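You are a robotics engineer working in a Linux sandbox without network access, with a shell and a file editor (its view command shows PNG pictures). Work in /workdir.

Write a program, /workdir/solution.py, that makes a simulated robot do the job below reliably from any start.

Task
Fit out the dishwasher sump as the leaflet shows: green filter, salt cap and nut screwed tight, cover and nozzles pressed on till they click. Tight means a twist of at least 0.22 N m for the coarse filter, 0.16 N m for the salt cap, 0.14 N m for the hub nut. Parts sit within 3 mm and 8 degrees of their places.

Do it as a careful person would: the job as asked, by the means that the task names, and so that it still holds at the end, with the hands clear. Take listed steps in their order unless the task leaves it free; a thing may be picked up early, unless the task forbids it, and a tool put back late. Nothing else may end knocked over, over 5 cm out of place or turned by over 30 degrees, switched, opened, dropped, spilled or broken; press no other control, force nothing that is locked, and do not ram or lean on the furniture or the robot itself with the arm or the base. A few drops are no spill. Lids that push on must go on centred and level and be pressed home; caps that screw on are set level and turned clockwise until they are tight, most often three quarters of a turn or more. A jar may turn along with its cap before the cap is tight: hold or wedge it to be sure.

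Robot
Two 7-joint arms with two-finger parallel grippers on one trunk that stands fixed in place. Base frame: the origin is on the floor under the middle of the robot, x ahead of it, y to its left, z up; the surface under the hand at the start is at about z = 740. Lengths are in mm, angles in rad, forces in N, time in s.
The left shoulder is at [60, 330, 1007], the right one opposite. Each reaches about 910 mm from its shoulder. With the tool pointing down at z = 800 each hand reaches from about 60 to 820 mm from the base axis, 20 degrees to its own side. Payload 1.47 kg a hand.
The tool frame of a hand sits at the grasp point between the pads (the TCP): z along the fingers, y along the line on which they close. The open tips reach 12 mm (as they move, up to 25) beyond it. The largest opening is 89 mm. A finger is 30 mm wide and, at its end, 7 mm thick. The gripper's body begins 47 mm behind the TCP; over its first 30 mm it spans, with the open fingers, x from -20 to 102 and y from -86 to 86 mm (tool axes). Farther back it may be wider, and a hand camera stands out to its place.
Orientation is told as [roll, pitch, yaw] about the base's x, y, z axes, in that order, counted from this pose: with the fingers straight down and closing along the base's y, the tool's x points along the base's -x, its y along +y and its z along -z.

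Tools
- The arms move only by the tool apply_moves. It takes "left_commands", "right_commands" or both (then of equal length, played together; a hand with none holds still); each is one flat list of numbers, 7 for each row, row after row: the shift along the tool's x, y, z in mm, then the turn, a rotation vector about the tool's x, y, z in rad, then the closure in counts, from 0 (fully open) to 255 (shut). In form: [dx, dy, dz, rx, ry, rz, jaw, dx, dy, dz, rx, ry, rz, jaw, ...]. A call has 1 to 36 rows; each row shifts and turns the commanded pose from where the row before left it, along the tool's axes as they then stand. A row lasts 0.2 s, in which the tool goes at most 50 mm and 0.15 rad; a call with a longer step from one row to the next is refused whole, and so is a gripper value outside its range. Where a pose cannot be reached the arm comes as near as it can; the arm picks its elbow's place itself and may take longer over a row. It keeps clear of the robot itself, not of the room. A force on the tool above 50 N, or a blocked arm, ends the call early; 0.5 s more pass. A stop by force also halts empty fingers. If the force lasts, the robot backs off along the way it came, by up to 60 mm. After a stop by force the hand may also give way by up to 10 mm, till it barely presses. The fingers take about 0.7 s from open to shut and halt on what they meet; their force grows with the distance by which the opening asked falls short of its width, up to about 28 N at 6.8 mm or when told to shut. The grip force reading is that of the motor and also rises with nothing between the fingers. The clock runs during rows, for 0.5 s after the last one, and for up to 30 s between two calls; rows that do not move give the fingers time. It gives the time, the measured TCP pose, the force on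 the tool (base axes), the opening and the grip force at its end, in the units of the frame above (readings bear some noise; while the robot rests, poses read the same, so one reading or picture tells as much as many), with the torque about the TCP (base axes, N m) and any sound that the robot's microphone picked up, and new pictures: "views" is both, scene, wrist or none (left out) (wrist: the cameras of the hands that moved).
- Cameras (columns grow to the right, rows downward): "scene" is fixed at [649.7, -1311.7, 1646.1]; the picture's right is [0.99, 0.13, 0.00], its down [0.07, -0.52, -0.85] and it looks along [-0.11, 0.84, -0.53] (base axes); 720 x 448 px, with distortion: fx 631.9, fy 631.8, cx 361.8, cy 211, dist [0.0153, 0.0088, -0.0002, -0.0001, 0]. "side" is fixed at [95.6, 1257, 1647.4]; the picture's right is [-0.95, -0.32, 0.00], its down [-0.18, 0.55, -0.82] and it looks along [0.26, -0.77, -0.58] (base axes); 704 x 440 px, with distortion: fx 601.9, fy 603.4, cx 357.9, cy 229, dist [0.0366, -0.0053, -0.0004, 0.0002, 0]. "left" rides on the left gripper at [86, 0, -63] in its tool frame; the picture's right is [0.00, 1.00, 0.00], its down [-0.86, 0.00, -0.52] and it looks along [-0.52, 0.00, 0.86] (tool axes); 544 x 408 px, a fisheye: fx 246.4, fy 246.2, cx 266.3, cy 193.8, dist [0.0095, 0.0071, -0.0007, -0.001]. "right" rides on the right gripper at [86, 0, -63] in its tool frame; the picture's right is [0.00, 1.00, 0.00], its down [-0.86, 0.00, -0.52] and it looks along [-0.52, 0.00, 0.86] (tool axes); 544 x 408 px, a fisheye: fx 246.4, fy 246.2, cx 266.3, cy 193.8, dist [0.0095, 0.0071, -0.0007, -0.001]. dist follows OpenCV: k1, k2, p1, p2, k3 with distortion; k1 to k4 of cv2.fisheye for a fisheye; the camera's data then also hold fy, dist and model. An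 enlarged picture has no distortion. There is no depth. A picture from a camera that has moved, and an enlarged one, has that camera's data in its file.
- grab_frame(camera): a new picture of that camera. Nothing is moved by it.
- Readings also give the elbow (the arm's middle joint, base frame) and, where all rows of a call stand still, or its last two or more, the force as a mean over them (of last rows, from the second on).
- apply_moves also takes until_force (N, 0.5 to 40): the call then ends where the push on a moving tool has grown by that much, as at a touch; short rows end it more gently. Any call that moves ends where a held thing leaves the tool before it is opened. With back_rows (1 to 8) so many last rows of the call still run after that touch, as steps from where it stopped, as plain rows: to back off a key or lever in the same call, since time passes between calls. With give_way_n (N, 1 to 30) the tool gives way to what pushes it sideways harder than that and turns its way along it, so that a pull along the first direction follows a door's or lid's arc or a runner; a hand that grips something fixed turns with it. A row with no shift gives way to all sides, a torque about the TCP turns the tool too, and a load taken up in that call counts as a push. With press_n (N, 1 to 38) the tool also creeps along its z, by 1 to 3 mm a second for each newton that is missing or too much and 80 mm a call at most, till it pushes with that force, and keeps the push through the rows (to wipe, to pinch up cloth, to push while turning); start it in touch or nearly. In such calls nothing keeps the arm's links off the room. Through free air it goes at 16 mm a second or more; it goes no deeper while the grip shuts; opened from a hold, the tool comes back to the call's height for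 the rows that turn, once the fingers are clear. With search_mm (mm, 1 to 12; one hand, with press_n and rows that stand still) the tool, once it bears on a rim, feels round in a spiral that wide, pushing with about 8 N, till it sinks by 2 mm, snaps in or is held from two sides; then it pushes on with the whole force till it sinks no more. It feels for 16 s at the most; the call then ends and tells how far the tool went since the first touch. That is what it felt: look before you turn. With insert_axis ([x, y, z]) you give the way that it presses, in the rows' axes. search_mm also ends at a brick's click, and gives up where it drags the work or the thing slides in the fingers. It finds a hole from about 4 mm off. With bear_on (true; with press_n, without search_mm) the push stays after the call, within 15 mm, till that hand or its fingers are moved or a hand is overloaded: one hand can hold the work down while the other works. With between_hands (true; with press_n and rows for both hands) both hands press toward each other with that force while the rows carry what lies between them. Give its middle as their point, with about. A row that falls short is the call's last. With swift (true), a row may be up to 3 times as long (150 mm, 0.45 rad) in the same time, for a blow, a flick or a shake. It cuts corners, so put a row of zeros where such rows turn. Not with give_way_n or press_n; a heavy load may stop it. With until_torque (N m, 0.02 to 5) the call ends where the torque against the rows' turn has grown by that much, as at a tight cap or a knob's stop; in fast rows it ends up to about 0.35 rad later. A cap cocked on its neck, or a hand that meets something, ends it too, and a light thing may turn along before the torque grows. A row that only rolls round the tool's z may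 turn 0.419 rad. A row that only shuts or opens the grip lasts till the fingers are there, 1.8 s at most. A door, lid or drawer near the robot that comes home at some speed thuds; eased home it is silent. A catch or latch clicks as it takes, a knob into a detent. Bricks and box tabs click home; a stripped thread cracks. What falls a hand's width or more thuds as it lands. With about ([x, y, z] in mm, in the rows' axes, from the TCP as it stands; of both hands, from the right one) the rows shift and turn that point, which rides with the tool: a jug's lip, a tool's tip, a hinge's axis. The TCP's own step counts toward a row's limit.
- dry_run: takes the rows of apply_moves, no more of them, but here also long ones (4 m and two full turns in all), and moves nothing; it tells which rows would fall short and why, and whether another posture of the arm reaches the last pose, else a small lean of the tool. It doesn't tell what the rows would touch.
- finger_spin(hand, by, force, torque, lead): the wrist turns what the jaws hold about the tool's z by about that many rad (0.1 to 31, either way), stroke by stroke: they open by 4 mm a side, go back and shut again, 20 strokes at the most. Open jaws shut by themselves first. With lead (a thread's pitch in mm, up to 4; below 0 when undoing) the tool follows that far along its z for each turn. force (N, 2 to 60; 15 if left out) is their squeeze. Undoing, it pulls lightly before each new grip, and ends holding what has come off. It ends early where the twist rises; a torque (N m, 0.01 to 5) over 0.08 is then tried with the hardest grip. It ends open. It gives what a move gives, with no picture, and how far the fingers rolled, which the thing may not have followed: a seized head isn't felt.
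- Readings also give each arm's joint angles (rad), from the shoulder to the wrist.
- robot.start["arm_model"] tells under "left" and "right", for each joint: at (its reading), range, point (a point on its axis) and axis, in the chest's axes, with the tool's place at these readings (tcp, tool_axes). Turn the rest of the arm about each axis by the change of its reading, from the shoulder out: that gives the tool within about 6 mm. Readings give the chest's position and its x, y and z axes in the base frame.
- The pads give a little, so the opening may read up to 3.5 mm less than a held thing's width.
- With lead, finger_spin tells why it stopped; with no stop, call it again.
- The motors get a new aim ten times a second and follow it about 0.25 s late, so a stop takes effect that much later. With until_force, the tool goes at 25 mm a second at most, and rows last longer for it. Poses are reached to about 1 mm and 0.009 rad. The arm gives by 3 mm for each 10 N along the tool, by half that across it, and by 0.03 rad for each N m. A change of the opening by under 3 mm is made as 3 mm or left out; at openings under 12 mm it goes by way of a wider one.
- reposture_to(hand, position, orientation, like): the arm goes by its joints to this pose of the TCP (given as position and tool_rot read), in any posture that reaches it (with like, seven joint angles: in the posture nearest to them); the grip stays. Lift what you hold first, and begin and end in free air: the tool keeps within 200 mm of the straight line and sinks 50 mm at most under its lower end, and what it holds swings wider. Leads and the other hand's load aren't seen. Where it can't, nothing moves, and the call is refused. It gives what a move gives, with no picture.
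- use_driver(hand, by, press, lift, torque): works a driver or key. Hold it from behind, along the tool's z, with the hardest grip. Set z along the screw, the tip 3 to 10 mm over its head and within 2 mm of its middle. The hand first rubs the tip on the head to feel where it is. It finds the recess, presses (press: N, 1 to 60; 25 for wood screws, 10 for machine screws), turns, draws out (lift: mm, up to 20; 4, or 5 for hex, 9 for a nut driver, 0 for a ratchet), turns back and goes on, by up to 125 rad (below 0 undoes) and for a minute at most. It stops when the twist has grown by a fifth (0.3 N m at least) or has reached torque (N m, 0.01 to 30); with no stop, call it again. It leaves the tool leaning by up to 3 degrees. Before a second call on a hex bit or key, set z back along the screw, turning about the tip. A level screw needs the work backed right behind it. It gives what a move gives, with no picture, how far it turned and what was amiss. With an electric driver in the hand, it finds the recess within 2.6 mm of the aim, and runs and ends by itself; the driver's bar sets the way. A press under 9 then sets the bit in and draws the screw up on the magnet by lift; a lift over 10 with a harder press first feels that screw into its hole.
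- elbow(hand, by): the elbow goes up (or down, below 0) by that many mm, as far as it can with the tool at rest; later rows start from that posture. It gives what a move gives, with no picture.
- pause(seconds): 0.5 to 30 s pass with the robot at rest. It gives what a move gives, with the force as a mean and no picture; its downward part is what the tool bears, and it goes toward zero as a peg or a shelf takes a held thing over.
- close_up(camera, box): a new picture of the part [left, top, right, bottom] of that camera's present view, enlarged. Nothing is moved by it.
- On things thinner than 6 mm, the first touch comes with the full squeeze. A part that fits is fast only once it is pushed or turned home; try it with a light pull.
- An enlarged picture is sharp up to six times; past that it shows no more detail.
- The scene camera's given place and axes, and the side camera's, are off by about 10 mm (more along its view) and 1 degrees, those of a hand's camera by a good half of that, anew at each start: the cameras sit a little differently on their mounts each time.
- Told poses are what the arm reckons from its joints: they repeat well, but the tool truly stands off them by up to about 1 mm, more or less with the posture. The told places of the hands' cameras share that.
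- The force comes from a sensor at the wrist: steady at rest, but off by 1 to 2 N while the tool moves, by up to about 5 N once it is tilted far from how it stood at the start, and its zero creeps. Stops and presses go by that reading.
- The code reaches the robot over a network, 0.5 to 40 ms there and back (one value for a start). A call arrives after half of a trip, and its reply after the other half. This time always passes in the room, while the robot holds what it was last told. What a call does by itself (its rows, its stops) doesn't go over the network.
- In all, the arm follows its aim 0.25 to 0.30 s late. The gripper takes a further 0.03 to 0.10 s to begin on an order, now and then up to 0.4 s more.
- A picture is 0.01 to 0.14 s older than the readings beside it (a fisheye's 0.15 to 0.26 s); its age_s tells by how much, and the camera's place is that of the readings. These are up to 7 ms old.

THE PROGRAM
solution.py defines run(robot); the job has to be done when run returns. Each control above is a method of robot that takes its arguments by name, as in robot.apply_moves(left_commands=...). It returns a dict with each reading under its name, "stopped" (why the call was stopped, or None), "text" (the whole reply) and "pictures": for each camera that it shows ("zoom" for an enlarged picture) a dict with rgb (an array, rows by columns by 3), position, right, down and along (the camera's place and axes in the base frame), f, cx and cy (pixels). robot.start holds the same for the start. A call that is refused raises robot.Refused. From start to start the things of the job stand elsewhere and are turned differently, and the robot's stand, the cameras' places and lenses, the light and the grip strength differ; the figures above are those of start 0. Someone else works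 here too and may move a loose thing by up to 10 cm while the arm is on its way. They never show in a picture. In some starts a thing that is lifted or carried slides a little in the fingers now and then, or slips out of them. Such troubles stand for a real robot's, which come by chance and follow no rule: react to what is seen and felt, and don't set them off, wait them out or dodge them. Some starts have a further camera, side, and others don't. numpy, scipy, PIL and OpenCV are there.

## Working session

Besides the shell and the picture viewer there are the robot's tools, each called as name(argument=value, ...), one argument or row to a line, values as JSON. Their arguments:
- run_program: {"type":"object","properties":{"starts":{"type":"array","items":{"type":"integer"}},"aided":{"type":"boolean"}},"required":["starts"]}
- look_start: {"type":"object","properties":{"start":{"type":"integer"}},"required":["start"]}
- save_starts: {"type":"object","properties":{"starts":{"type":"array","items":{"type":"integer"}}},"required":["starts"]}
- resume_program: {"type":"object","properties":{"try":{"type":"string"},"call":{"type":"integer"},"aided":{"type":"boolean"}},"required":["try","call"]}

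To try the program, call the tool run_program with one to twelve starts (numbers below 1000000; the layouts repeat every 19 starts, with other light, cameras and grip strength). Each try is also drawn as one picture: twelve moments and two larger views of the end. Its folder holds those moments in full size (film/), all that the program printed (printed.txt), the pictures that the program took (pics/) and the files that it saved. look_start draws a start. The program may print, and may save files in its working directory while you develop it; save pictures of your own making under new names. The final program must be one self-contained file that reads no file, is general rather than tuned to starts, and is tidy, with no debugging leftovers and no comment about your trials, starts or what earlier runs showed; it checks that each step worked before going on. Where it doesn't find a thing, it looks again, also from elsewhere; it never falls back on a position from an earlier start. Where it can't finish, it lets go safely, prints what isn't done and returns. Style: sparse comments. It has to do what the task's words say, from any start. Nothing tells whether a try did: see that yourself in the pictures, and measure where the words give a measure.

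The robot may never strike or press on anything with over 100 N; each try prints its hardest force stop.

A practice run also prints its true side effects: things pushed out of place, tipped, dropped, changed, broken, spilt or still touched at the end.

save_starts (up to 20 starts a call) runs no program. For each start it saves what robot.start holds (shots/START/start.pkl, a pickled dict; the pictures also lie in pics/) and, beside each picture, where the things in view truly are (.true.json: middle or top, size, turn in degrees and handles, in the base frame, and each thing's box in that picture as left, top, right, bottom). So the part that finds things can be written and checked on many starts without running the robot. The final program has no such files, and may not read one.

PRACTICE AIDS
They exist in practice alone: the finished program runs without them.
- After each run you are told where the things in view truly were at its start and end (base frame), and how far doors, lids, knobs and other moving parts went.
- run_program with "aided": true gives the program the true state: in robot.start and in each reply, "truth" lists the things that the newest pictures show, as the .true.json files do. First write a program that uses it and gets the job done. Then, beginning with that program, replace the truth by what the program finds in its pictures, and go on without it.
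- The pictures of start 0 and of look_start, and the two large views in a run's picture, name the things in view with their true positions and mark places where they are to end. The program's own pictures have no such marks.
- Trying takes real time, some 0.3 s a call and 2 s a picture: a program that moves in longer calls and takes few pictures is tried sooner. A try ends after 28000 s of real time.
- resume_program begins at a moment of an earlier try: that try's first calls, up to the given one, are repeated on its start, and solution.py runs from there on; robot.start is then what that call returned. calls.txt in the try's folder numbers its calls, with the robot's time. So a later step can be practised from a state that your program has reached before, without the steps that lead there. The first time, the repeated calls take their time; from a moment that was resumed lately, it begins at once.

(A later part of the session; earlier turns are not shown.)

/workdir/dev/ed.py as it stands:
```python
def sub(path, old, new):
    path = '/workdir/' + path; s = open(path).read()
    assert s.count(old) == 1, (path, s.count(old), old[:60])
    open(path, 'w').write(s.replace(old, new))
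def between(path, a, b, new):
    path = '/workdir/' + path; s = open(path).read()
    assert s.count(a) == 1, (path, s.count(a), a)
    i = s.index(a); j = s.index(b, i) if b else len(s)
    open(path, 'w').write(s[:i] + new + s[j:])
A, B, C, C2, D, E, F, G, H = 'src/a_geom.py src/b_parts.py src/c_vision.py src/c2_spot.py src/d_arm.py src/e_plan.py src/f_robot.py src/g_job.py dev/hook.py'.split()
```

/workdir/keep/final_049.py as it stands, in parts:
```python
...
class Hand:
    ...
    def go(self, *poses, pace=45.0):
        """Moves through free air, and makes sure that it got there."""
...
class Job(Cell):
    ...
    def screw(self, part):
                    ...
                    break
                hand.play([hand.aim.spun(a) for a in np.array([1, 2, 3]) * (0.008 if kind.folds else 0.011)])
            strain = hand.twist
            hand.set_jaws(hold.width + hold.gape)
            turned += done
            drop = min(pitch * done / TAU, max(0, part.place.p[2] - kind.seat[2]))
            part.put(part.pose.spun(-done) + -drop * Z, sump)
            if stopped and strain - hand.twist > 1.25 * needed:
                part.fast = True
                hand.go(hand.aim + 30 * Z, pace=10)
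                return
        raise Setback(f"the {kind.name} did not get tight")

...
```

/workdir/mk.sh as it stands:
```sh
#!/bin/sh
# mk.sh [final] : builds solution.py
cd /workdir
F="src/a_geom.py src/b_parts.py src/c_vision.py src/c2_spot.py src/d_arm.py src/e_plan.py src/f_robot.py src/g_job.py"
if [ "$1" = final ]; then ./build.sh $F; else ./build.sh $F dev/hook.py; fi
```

run_program(
  starts=[102,103,104,105,106,107,114,115],
)

```text
start 102: the program ran to its end; ended at 1590 s after 1252 calls; force stops 0; side effects: none; picture: runs/049_start102/film.png
truly, at the start (base frame, mm): dishwasher sump middle [606.0, 50.0, 805.0], turned 91.0 degrees; pump impeller middle [595.0, 298.0, 758.0], turned -17.0 degrees; check valve middle [664.0, 232.0, 754.0], turned 5.0 degrees; sieve plate middle [705.0, 449.0, 764.0], turned 76.0 degrees; fine filter middle [538.0, 539.0, 778.0], turned -95.0 degrees; bearing ring middle [610.0, -255.0, 757.0], turned -90.0 degrees; spare spray arm middle [671.0, -345.0, 756.0], turned -6.0 degrees; pump cover middle [440.0, 449.0, 758.0], turned -34.0 degrees; coarse filter middle [587.0, 404.0, 778.0], turned -96.0 degrees; salt cap middle [520.0, 336.0, 757.0], turned 83.0 degrees; hub nut middle [743.0, 118.0, 748.0], turned -84.0 degrees; orange nozzle middle [571.0, -439.0, 749.0], turned 123.0 degrees; teal nozzle middle [608.0, -151.0, 757.0], turned 148.0 degrees; teal nozzle middle [744.0, -109.0, 749.0], turned -14.0 degrees; teal nozzle middle [523.0, -412.0, 749.0], turned 103.0 degrees; teal nozzle middle [403.0, -272.0, 749.0], turned -180.0 degrees
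truly, at the end (base frame, mm): dishwasher sump middle [606.0, 50.0, 805.0], turned 91.0 degrees; pump impeller middle [648.0, 87.0, 810.0], turned -40.0 degrees; check valve middle [647.0, 143.0, 804.0], turned 10.0 degrees; sieve plate middle [620.0, -5.0, 809.0], turned -89.0 degrees; fine filter middle [620.0, -5.0, 784.0], turned -175.0 degrees; bearing ring middle [546.0, 49.0, 842.0], turned -59.0 degrees; spare spray arm middle [546.0, 49.0, 853.0], turned 90.0 degrees; pump cover middle [649.0, 87.0, 813.0], turned -88.0 degrees; coarse filter middle [620.0, -5.0, 804.0], turned -90.0 degrees; salt cap middle [551.0, 131.0, 809.0], turned -100.0 degrees; hub nut middle [546.0, 49.0, 870.0], turned 96.0 degrees; orange nozzle middle [545.0, 184.0, 863.0], turned 165.0 degrees; teal nozzle middle [546.0, 104.0, 863.0], turned -163.0 degrees; teal nozzle middle [546.0, -46.0, 863.0], turned 178.0 degrees; teal nozzle middle [545.0, 144.0, 863.0], turned 161.0 degrees; teal nozzle middle [546.0, -6.0, 863.0], turned 171.0 degrees

start 103: the program ran to its end; ended at 1510 s after 1211 calls; force stops 0; side effects: none; picture: runs/049_start103/film.png
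truly, at the start (base frame, mm): dishwasher sump middle [470.0, 61.0, 805.0], turned -30.0 degrees; pump impeller middle [464.0, 265.0, 758.0], turned 159.0 degrees; check valve middle [278.0, 89.0, 754.0], turned -99.0 degrees; sieve plate middle [656.0, 371.0, 754.0], turned 54.0 degrees; fine filter middle [394.0, 576.0, 770.0], turned -76.0 degrees; bearing ring middle [463.0, -274.0, 757.0], turned -87.0 degrees; spare spray arm middle [441.0, -405.0, 756.0], turned -7.0 degrees; pump cover middle [281.0, 257.0, 757.0], turned -165.0 degrees; coarse filter middle [430.0, 375.0, 778.0], turned -90.0 degrees; salt cap middle [306.0, 480.0, 757.0], turned -166.0 degrees; hub nut middle [492.0, -164.0, 756.0], turned 153.0 degrees; orange nozzle middle [367.0, -142.0, 749.0], turned 178.0 degrees; teal nozzle middle [257.0, -183.0, 749.0], turned 26.0 degrees; teal nozzle middle [343.0, -227.0, 757.0], turned -162.0 degrees; teal nozzle middle [264.0, -257.0, 749.0], turned 123.0 degrees; teal nozzle middle [257.0, -39.0, 749.0], turned -32.0 degrees
truly, at the end (base frame, mm): dishwasher sump middle [470.0, 61.0, 805.0], turned -29.0 degrees; pump impeller middle [480.0, 6.0, 810.0], turned 128.0 degrees; check valve middle [528.0, -22.0, 804.0], turned -89.0 degrees; sieve plate middle [415.0, 76.0, 809.0], turned -30.0 degrees; fine filter middle [415.0, 77.0, 784.0], turned -145.0 degrees; bearing ring middle [499.0, 113.0, 842.0], turned -43.0 degrees; spare spray arm middle [499.0, 113.0, 853.0], turned -29.0 degrees; pump cover middle [480.0, 6.0, 813.0], turned 155.0 degrees; coarse filter middle [415.0, 77.0, 804.0], turned -29.0 degrees; salt cap middle [568.0, 68.0, 809.0], turned -82.0 degrees; hub nut middle [499.0, 113.0, 870.0], turned 3.0 degrees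; orange nozzle middle [381.0, 180.0, 863.0], turned -146.0 degrees; teal nozzle middle [416.0, 160.0, 863.0], turned 51.0 degrees; teal nozzle middle [547.0, 86.0, 863.0], turned -19.0 degrees; teal nozzle middle [581.0, 67.0, 863.0], turned 77.0 degrees; teal nozzle middle [451.0, 140.0, 863.0], turned 53.0 degrees

start 104: the program ran to its end; ended at 1511 s after 1220 calls; force stops 0; side effects: none; picture: runs/049_start104/film.png
truly, at the start (base frame, mm): dishwasher sump middle [527.0, 148.0, 805.0], turned -91.0 degrees; pump impeller middle [632.0, 320.0, 758.0], turned -99.0 degrees; check valve middle [469.0, 315.0, 762.0], turned -139.0 degrees; sieve plate middle [677.0, 499.0, 757.0], turned -97.0 degrees; fine filter middle [475.0, 576.0, 776.0], turned 67.0 degrees; bearing ring middle [524.0, -200.0, 757.0], turned -90.0 degrees; spare spray arm middle [602.0, -412.0, 748.0], turned 169.0 degrees; pump cover middle [380.0, 366.0, 760.0], turned -145.0 degrees; coarse filter middle [444.0, 452.0, 778.0], turned -94.0 degrees; salt cap middle [353.0, 479.0, 757.0], turned 119.0 degrees; hub nut middle [431.0, -25.0, 748.0], turned 24.0 degrees; orange nozzle middle [342.0, -202.0, 749.0], turned 179.0 degrees; teal nozzle middle [367.0, 65.0, 749.0], turned 112.0 degrees; teal nozzle middle [365.0, 28.0, 749.0], turned -92.0 degrees; teal nozzle middle [488.0, -156.0, 757.0], turned -171.0 degrees; teal nozzle middle [448.0, -265.0, 757.0], turned -157.0 degrees
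truly, at the end (base frame, mm): dishwasher sump middle [528.0, 148.0, 805.0], turned -92.0 degrees; pump impeller middle [484.0, 113.0, 810.0], turned -129.0 degrees; check valve middle [483.0, 58.0, 804.0], turned -169.0 degrees; sieve plate middle [516.0, 203.0, 809.0], turned 88.0 degrees; fine filter middle [517.0, 203.0, 784.0], turned 6.0 degrees; bearing ring middle [588.0, 146.0, 842.0], turned -55.0 degrees; spare spray arm middle [588.0, 146.0, 853.0], turned -91.0 degrees; pump cover middle [484.0, 114.0, 813.0], turned -177.0 degrees; coarse filter middle [516.0, 204.0, 804.0], turned -91.0 degrees; salt cap middle [580.0, 65.0, 809.0], turned -129.0 degrees; hub nut middle [588.0, 147.0, 870.0], turned -129.0 degrees; orange nozzle middle [591.0, 281.0, 863.0], turned -158.0 degrees; teal nozzle middle [589.0, 201.0, 863.0], turned 177.0 degrees; teal nozzle middle [586.0, 91.0, 863.0], turned 11.0 degrees; teal nozzle middle [585.0, 52.0, 863.0], turned -134.0 degrees; teal nozzle middle [590.0, 241.0, 863.0], turned 142.0 degrees

start 105: the program ran to its end; ended at 1697 s after 1388 calls; force stops 0; side effects: none; picture: runs/049_start105/film.png
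truly, at the start (base frame, mm): dishwasher sump middle [475.0, -26.0, 805.0], turned -5.0 degrees; pump impeller middle [685.0, 194.0, 750.0], turned 170.0 degrees; check valve middle [533.0, 177.0, 762.0], turned 11.0 degrees; sieve plate middle [441.0, 384.0, 757.0], turned -29.0 degrees; fine filter middle [302.0, 412.0, 775.0], turned 109.0 degrees; bearing ring middle [481.0, -338.0, 757.0], turned -89.0 degrees; spare spray arm middle [472.0, -428.0, 756.0], turned 1.0 degrees; pump cover middle [569.0, 301.0, 760.0], turned -149.0 degrees; coarse filter middle [419.0, 260.0, 778.0], turned -93.0 degrees; salt cap middle [268.0, 262.0, 755.0], turned 120.0 degrees; hub nut middle [299.0, -156.0, 748.0], turned -162.0 degrees; orange nozzle middle [573.0, -260.0, 757.0], turned 19.0 degrees; teal nozzle middle [291.0, -33.0, 749.0], turned 122.0 degrees; teal nozzle middle [440.0, -528.0, 749.0], turned 61.0 degrees; teal nozzle middle [546.0, -515.0, 749.0], turned -16.0 degrees; teal nozzle middle [561.0, -366.0, 757.0], turned -124.0 degrees
truly, at the end (base frame, mm): dishwasher sump middle [475.0, -25.0, 805.0], turned -5.0 degrees; pump impeller middle [507.0, -71.0, 810.0], turned 139.0 degrees; check valve middle [562.0, -77.0, 804.0], turned -12.0 degrees; sieve plate middle [420.0, -33.0, 809.0], turned -5.0 degrees; fine filter middle [419.0, -33.0, 784.0], turned 74.0 degrees; bearing ring middle [480.0, 34.0, 842.0], turned -49.0 degrees; spare spray arm middle [480.0, 34.0, 853.0], turned -5.0 degrees; pump cover middle [507.0, -71.0, 813.0], turned 173.0 degrees; coarse filter middle [419.0, -33.0, 804.0], turned -6.0 degrees; salt cap middle [562.0, 21.0, 809.0], turned -90.0 degrees; hub nut middle [481.0, 34.0, 870.0], turned 50.0 degrees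; orange nozzle middle [346.0, 46.0, 863.0], turned 153.0 degrees; teal nozzle middle [535.0, 29.0, 863.0], turned 70.0 degrees; teal nozzle middle [575.0, 26.0, 863.0], turned -100.0 degrees; teal nozzle middle [386.0, 43.0, 863.0], turned 1.0 degrees; teal nozzle middle [426.0, 39.0, 863.0], turned -114.0 degrees
Setback: the fine filter did not go onto its place.
Setback: the spray arm slipped in the fingers.
Setback: the spray arm slipped from the fingers.

start 106: the program ran to its end; ended at 1633 s after 1288 calls; force stops 0; side effects: none; picture: runs/049_start106/film.png
truly, at the start (base frame, mm): dishwasher sump middle [537.0, -77.0, 805.0], turned -87.0 degrees; pump impeller middle [695.0, 170.0, 750.0], turned 98.0 degrees; check valve middle [309.0, 334.0, 751.0], turned 70.0 degrees; sieve plate middle [600.0, 260.0, 764.0], turned -90.0 degrees; fine filter middle [423.0, 424.0, 770.0], turned -125.0 degrees; bearing ring middle [531.0, -426.0, 757.0], turned -89.0 degrees; spare spray arm middle [562.0, -543.0, 756.0], turned 172.0 degrees; pump cover middle [587.0, 374.0, 758.0], turned -111.0 degrees; coarse filter middle [498.0, 245.0, 778.0], turned -99.0 degrees; salt cap middle [371.0, 189.0, 757.0], turned -167.0 degrees; hub nut middle [465.0, -260.0, 748.0], turned 93.0 degrees; orange nozzle middle [386.0, -203.0, 749.0], turned -105.0 degrees; teal nozzle middle [603.0, -415.0, 757.0], turned -12.0 degrees; teal nozzle middle [323.0, -490.0, 749.0], turned 102.0 degrees; teal nozzle middle [560.0, -260.0, 749.0], turned -37.0 degrees; teal nozzle middle [332.0, -156.0, 749.0], turned -180.0 degrees
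truly, at the end (base frame, mm): dishwasher sump middle [537.0, -77.0, 805.0], turned -87.0 degrees; pump impeller middle [497.0, -115.0, 810.0], turned 64.0 degrees; check valve middle [500.0, -170.0, 804.0], turned -52.0 degrees; sieve plate middle [521.0, -22.0, 809.0], turned -87.0 degrees; fine filter middle [521.0, -23.0, 784.0], turned 122.0 degrees; bearing ring middle [597.0, -73.0, 842.0], turned -51.0 degrees; spare spray arm middle [598.0, -73.0, 853.0], turned -87.0 degrees; pump cover middle [496.0, -115.0, 813.0], turned -177.0 degrees; coarse filter middle [521.0, -22.0, 804.0], turned -88.0 degrees; salt cap middle [595.0, -156.0, 809.0], turned -51.0 degrees; hub nut middle [597.0, -74.0, 870.0], turned -74.0 degrees; orange nozzle middle [591.0, 61.0, 863.0], turned 70.0 degrees; teal nozzle middle [593.0, 21.0, 863.0], turned 151.0 degrees; teal nozzle middle [602.0, -168.0, 863.0], turned -125.0 degrees; teal nozzle middle [595.0, -18.0, 863.0], turned 168.0 degrees; teal nozzle middle [600.0, -128.0, 863.0], turned -167.0 degrees
Setback: the sieve plate slipped from the fingers.

start 107: the program ran to its end; ended at 1763 s after 1402 calls; force stops 0; side effects: none; picture: runs/049_start107/film.png
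truly, at the start (base frame, mm): dishwasher sump middle [515.0, 10.0, 805.0], turned -90.0 degrees; pump impeller middle [657.0, 137.0, 750.0], turned -23.0 degrees; check valve middle [361.0, 36.0, 754.0], turned 170.0 degrees; sieve plate middle [626.0, 302.0, 761.0], turned -88.0 degrees; fine filter middle [484.0, 235.0, 778.0], turned 120.0 degrees; bearing ring middle [513.0, -340.0, 757.0], turned -94.0 degrees; spare spray arm middle [495.0, -419.0, 756.0], turned 169.0 degrees; pump cover middle [366.0, 384.0, 760.0], turned 69.0 degrees; coarse filter middle [501.0, 339.0, 778.0], turned -99.0 degrees; salt cap middle [361.0, 493.0, 755.0], turned 46.0 degrees; hub nut middle [655.0, 79.0, 748.0], turned -48.0 degrees; orange nozzle middle [364.0, -20.0, 749.0], turned 21.0 degrees; teal nozzle middle [410.0, -300.0, 757.0], turned 134.0 degrees; teal nozzle middle [516.0, -486.0, 749.0], turned 93.0 degrees; teal nozzle middle [605.0, -361.0, 757.0], turned 14.0 degrees; teal nozzle middle [359.0, -96.0, 749.0], turned 121.0 degrees
truly, at the end (base frame, mm): dishwasher sump middle [515.0, 10.0, 805.0], turned -90.0 degrees; pump impeller middle [472.0, -25.0, 810.0], turned -46.0 degrees; check valve middle [472.0, -81.0, 804.0], turned -157.0 degrees; sieve plate middle [502.0, 66.0, 809.0], turned -90.0 degrees; fine filter middle [501.0, 66.0, 784.0], turned 98.0 degrees; bearing ring middle [575.0, 11.0, 842.0], turned -60.0 degrees; spare spray arm middle [575.0, 11.0, 853.0], turned -90.0 degrees; pump cover middle [472.0, -25.0, 813.0], turned 14.0 degrees; coarse filter middle [502.0, 66.0, 804.0], turned -92.0 degrees; salt cap middle [569.0, -72.0, 809.0], turned 152.0 degrees; hub nut middle [575.0, 10.0, 870.0], turned 71.0 degrees;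 orange nozzle middle [576.0, 146.0, 863.0], turned 94.0 degrees; teal nozzle middle [574.0, -44.0, 863.0], turned 40.0 degrees; teal nozzle middle [574.0, -84.0, 863.0], turned -102.0 degrees; teal nozzle middle [575.0, 106.0, 863.0], turned 140.0 degrees; teal nozzle middle [575.0, 66.0, 863.0], turned 165.0 degrees
Setback: the orange nozzle does not sit on its place.

start 114: the program ran to its end; ended at 1677 s after 1344 calls; force stops 0; side effects: none; picture: runs/049_start114/film.png
truly, at the start (base frame, mm): dishwasher sump middle [515.0, 110.0, 805.0], turned -90.0 degrees; pump impeller middle [676.0, 383.0, 758.0], turned 147.0 degrees; check valve middle [649.0, 221.0, 754.0], turned 51.0 degrees; sieve plate middle [626.0, 493.0, 764.0], turned -82.0 degrees; fine filter middle [508.0, 548.0, 778.0], turned -13.0 degrees; bearing ring middle [524.0, -235.0, 757.0], turned -94.0 degrees; spare spray arm middle [539.0, -348.0, 756.0], turned 16.0 degrees; pump cover middle [529.0, 288.0, 757.0], turned 19.0 degrees; coarse filter middle [499.0, 429.0, 778.0], turned -89.0 degrees; salt cap middle [351.0, 430.0, 756.0], turned 144.0 degrees; hub nut middle [650.0, -142.0, 756.0], turned -112.0 degrees; orange nozzle middle [352.0, -96.0, 749.0], turned 29.0 degrees; teal nozzle middle [444.0, -60.0, 749.0], turned 103.0 degrees; teal nozzle middle [526.0, -45.0, 749.0], turned -3.0 degrees; teal nozzle middle [498.0, -159.0, 757.0], turned -150.0 degrees; teal nozzle middle [378.0, -37.0, 749.0], turned 153.0 degrees
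truly, at the end (base frame, mm): dishwasher sump middle [515.0, 110.0, 805.0], turned -90.0 degrees; pump impeller middle [472.0, 74.0, 810.0], turned 107.0 degrees; check valve middle [472.0, 18.0, 804.0], turned 20.0 degrees; sieve plate middle [503.0, 165.0, 809.0], turned -90.0 degrees; fine filter middle [503.0, 165.0, 784.0], turned -59.0 degrees; bearing ring middle [575.0, 110.0, 842.0], turned -58.0 degrees; spare spray arm middle [576.0, 110.0, 853.0], turned -90.0 degrees; pump cover middle [472.0, 74.0, 813.0], turned 12.0 degrees; coarse filter middle [503.0, 165.0, 804.0], turned -92.0 degrees; salt cap middle [569.0, 27.0, 809.0], turned -136.0 degrees; hub nut middle [575.0, 109.0, 870.0], turned 94.0 degrees; orange nozzle middle [575.0, -25.0, 863.0], turned -127.0 degrees; teal nozzle middle [575.0, 55.0, 863.0], turned -163.0 degrees; teal nozzle middle [576.0, 164.0, 863.0], turned 174.0 degrees; teal nozzle middle [575.0, 15.0, 863.0], turned -147.0 degrees; teal nozzle middle [576.0, 204.0, 864.0], turned 54.0 degrees
Setback: the teal nozzle has moved in the fingers.

start 115: the program ran to its end; ended at 1652 s after 1288 calls; force stops 0; side effects: none; picture: runs/049_start115/film.png
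truly, at the start (base frame, mm): dishwasher sump middle [488.0, 20.0, 805.0], turned -91.0 degrees; pump impeller middle [498.0, 473.0, 750.0], turned 22.0 degrees; check valve middle [316.0, 219.0, 754.0], turned -4.0 degrees; sieve plate middle [716.0, 309.0, 754.0], turned 23.0 degrees; fine filter middle [394.0, 247.0, 778.0], turned 5.0 degrees; bearing ring middle [510.0, -305.0, 757.0], turned -90.0 degrees; spare spray arm middle [529.0, -436.0, 756.0], turned 169.0 degrees; pump cover middle [589.0, 206.0, 760.0], turned 10.0 degrees; coarse filter middle [494.0, 294.0, 778.0], turned -87.0 degrees; salt cap middle [388.0, 395.0, 757.0], turned 161.0 degrees; hub nut middle [312.0, -202.0, 748.0], turned -100.0 degrees; orange nozzle middle [312.0, -133.0, 749.0], turned -83.0 degrees; teal nozzle middle [433.0, -150.0, 749.0], turned 131.0 degrees; teal nozzle middle [650.0, -90.0, 749.0], turned -58.0 degrees; teal nozzle middle [596.0, -200.0, 757.0], turned -145.0 degrees; teal nozzle middle [453.0, -190.0, 757.0], turned -99.0 degrees
truly, at the end (base frame, mm): dishwasher sump middle [489.0, 20.0, 805.0], turned -91.0 degrees; pump impeller middle [445.0, -15.0, 810.0], turned -36.0 degrees; check valve middle [443.0, -71.0, 804.0], turned -34.0 degrees; sieve plate middle [477.0, 75.0, 809.0], turned -91.0 degrees; fine filter middle [477.0, 75.0, 784.0], turned -12.0 degrees; bearing ring middle [549.0, 19.0, 842.0], turned -57.0 degrees; spare spray arm middle [549.0, 19.0, 853.0], turned -91.0 degrees; pump cover middle [445.0, -15.0, 813.0], turned -21.0 degrees; coarse filter middle [477.0, 75.0, 804.0], turned -94.0 degrees; salt cap middle [541.0, -63.0, 809.0], turned -63.0 degrees; hub nut middle [549.0, 19.0, 870.0], turned 118.0 degrees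; orange nozzle middle [552.0, 153.0, 863.0], turned 74.0 degrees; teal nozzle middle [548.0, -36.0, 863.0], turned -166.0 degrees; teal nozzle middle [550.0, 73.0, 863.0], turned 167.0 degrees; teal nozzle middle [551.0, 113.0, 863.0], turned 89.0 degrees; teal nozzle middle [547.0, -76.0, 863.0], turned -76.0 degrees
```

```bash
cd /workdir; ls runs/049_start107 runs/049_start107/film; ls runs/049_start107/pics | wc -l; du -sh runs; df -h /workdir | tail -1
```

```text
runs/049_start107:
calls.txt
film
film.png
pics
printed.txt
solution.py

runs/049_start107/film:
00_0s.png
01_45s.png
02_100s.png
03_172s.png
04_273s.png
05_422s.png
06_648s.png
07_843s.png
08_1046s.png
09_1223s.png
10_1504s.png
11_1763s.png
426
5.5G	runs
/dev/vda        252G  7.2G   74G   9% /
```

View /workdir/runs/049_start107/film.png

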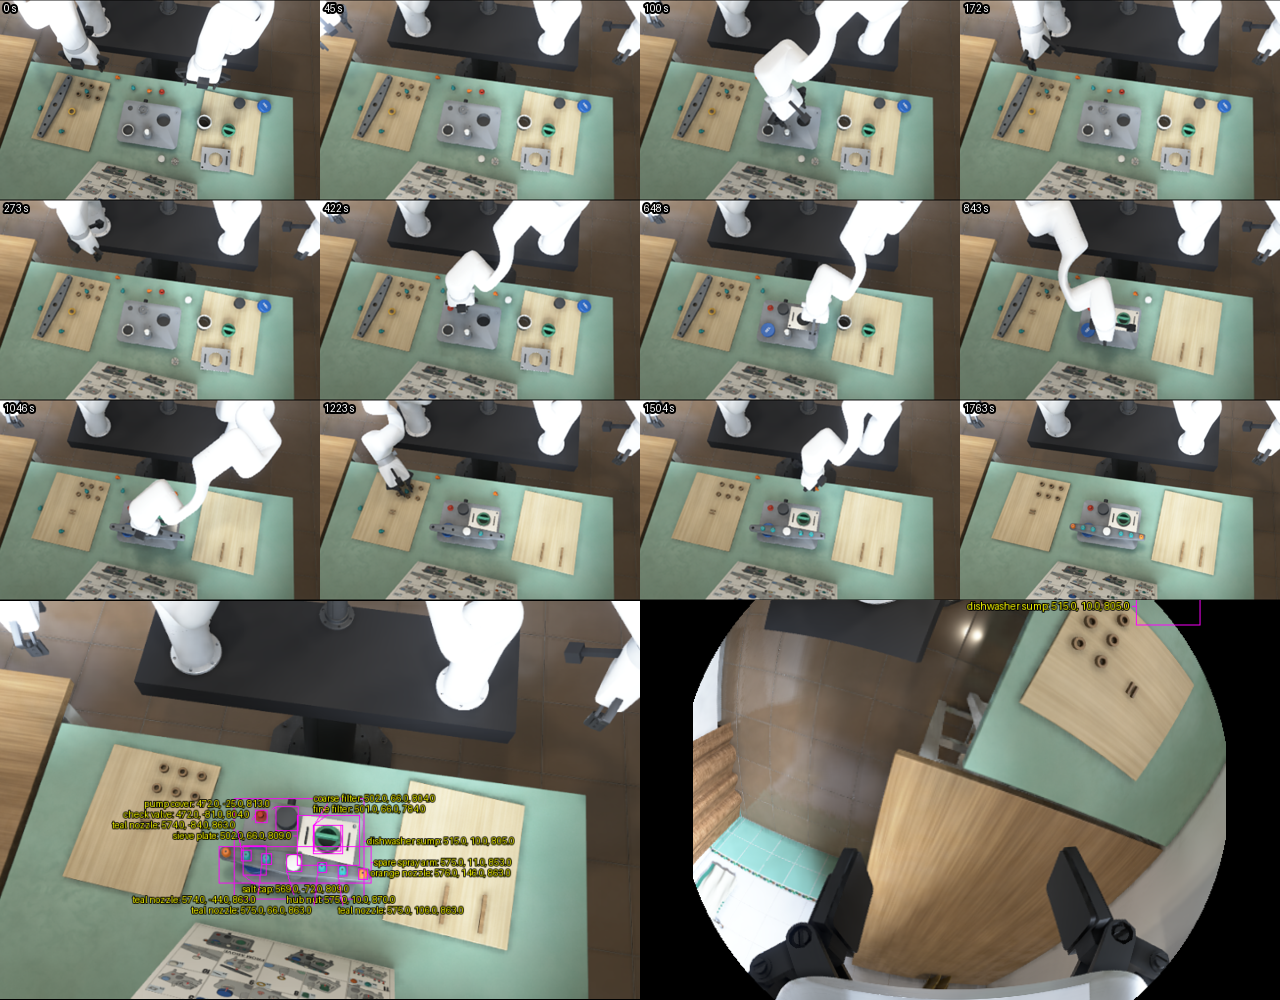

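```bash
cd /workdir; head -5 runs/049_start107/calls.txt | cut -c1-300; grep -n -i "heard\|snap\|click\|torque" runs/049_start107/calls.txt | head -20 | cut -c1-260; ls runs/049_start107/pics | head -6; cat dev/sum.sh
```

```text
1 1.1 s apply_moves
2 3.4 s reposture_to
3 4.4 s apply_moves
4 5.4 s apply_moves
5 8.5 s reposture_to
000_left.json
000_left.png
000_right.json
000_right.png
000_scene.json
000_scene.png
#!/bin/bash
# sum.sh RUNNO : short account of each try of a run
for d in /workdir/runs/$1_*; do echo "== $d: $(grep -c ===== $d/log.txt) steps, $(tail -1 $d/log.txt)"; grep -E "SETBACK|REFUSED|Traceback|Error|> search|> press_home|> unload|> turn_arm|> bring_outX|heard: [^s]" $d/log.txt | cut -c1-170 | awk '{k=$0; sub(/^ *[0-9]+ +[0-9.]+/,"",k); if (c[k]++<2) print}' | head -${2:-14}; done
```

```bash
cd /workdir; cat > /tmp/e2.py <<'E'
from ed import *
sub(G,'''                part.fast = True
                hand.go(''','''                print(f"The {kind.name} is tight at {strain - hand.twist:.2f} N m.")
                part.fast = True
                hand.go(''')
E
./py /tmp/e2.py; cat dev/config.json; ./mk.sh; rm -rf runs/0[0-3]*/pics runs/04[0-8]*/pics; du -sh runs
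```

```text
{}
2022 solution.py
2.7G	runs
```

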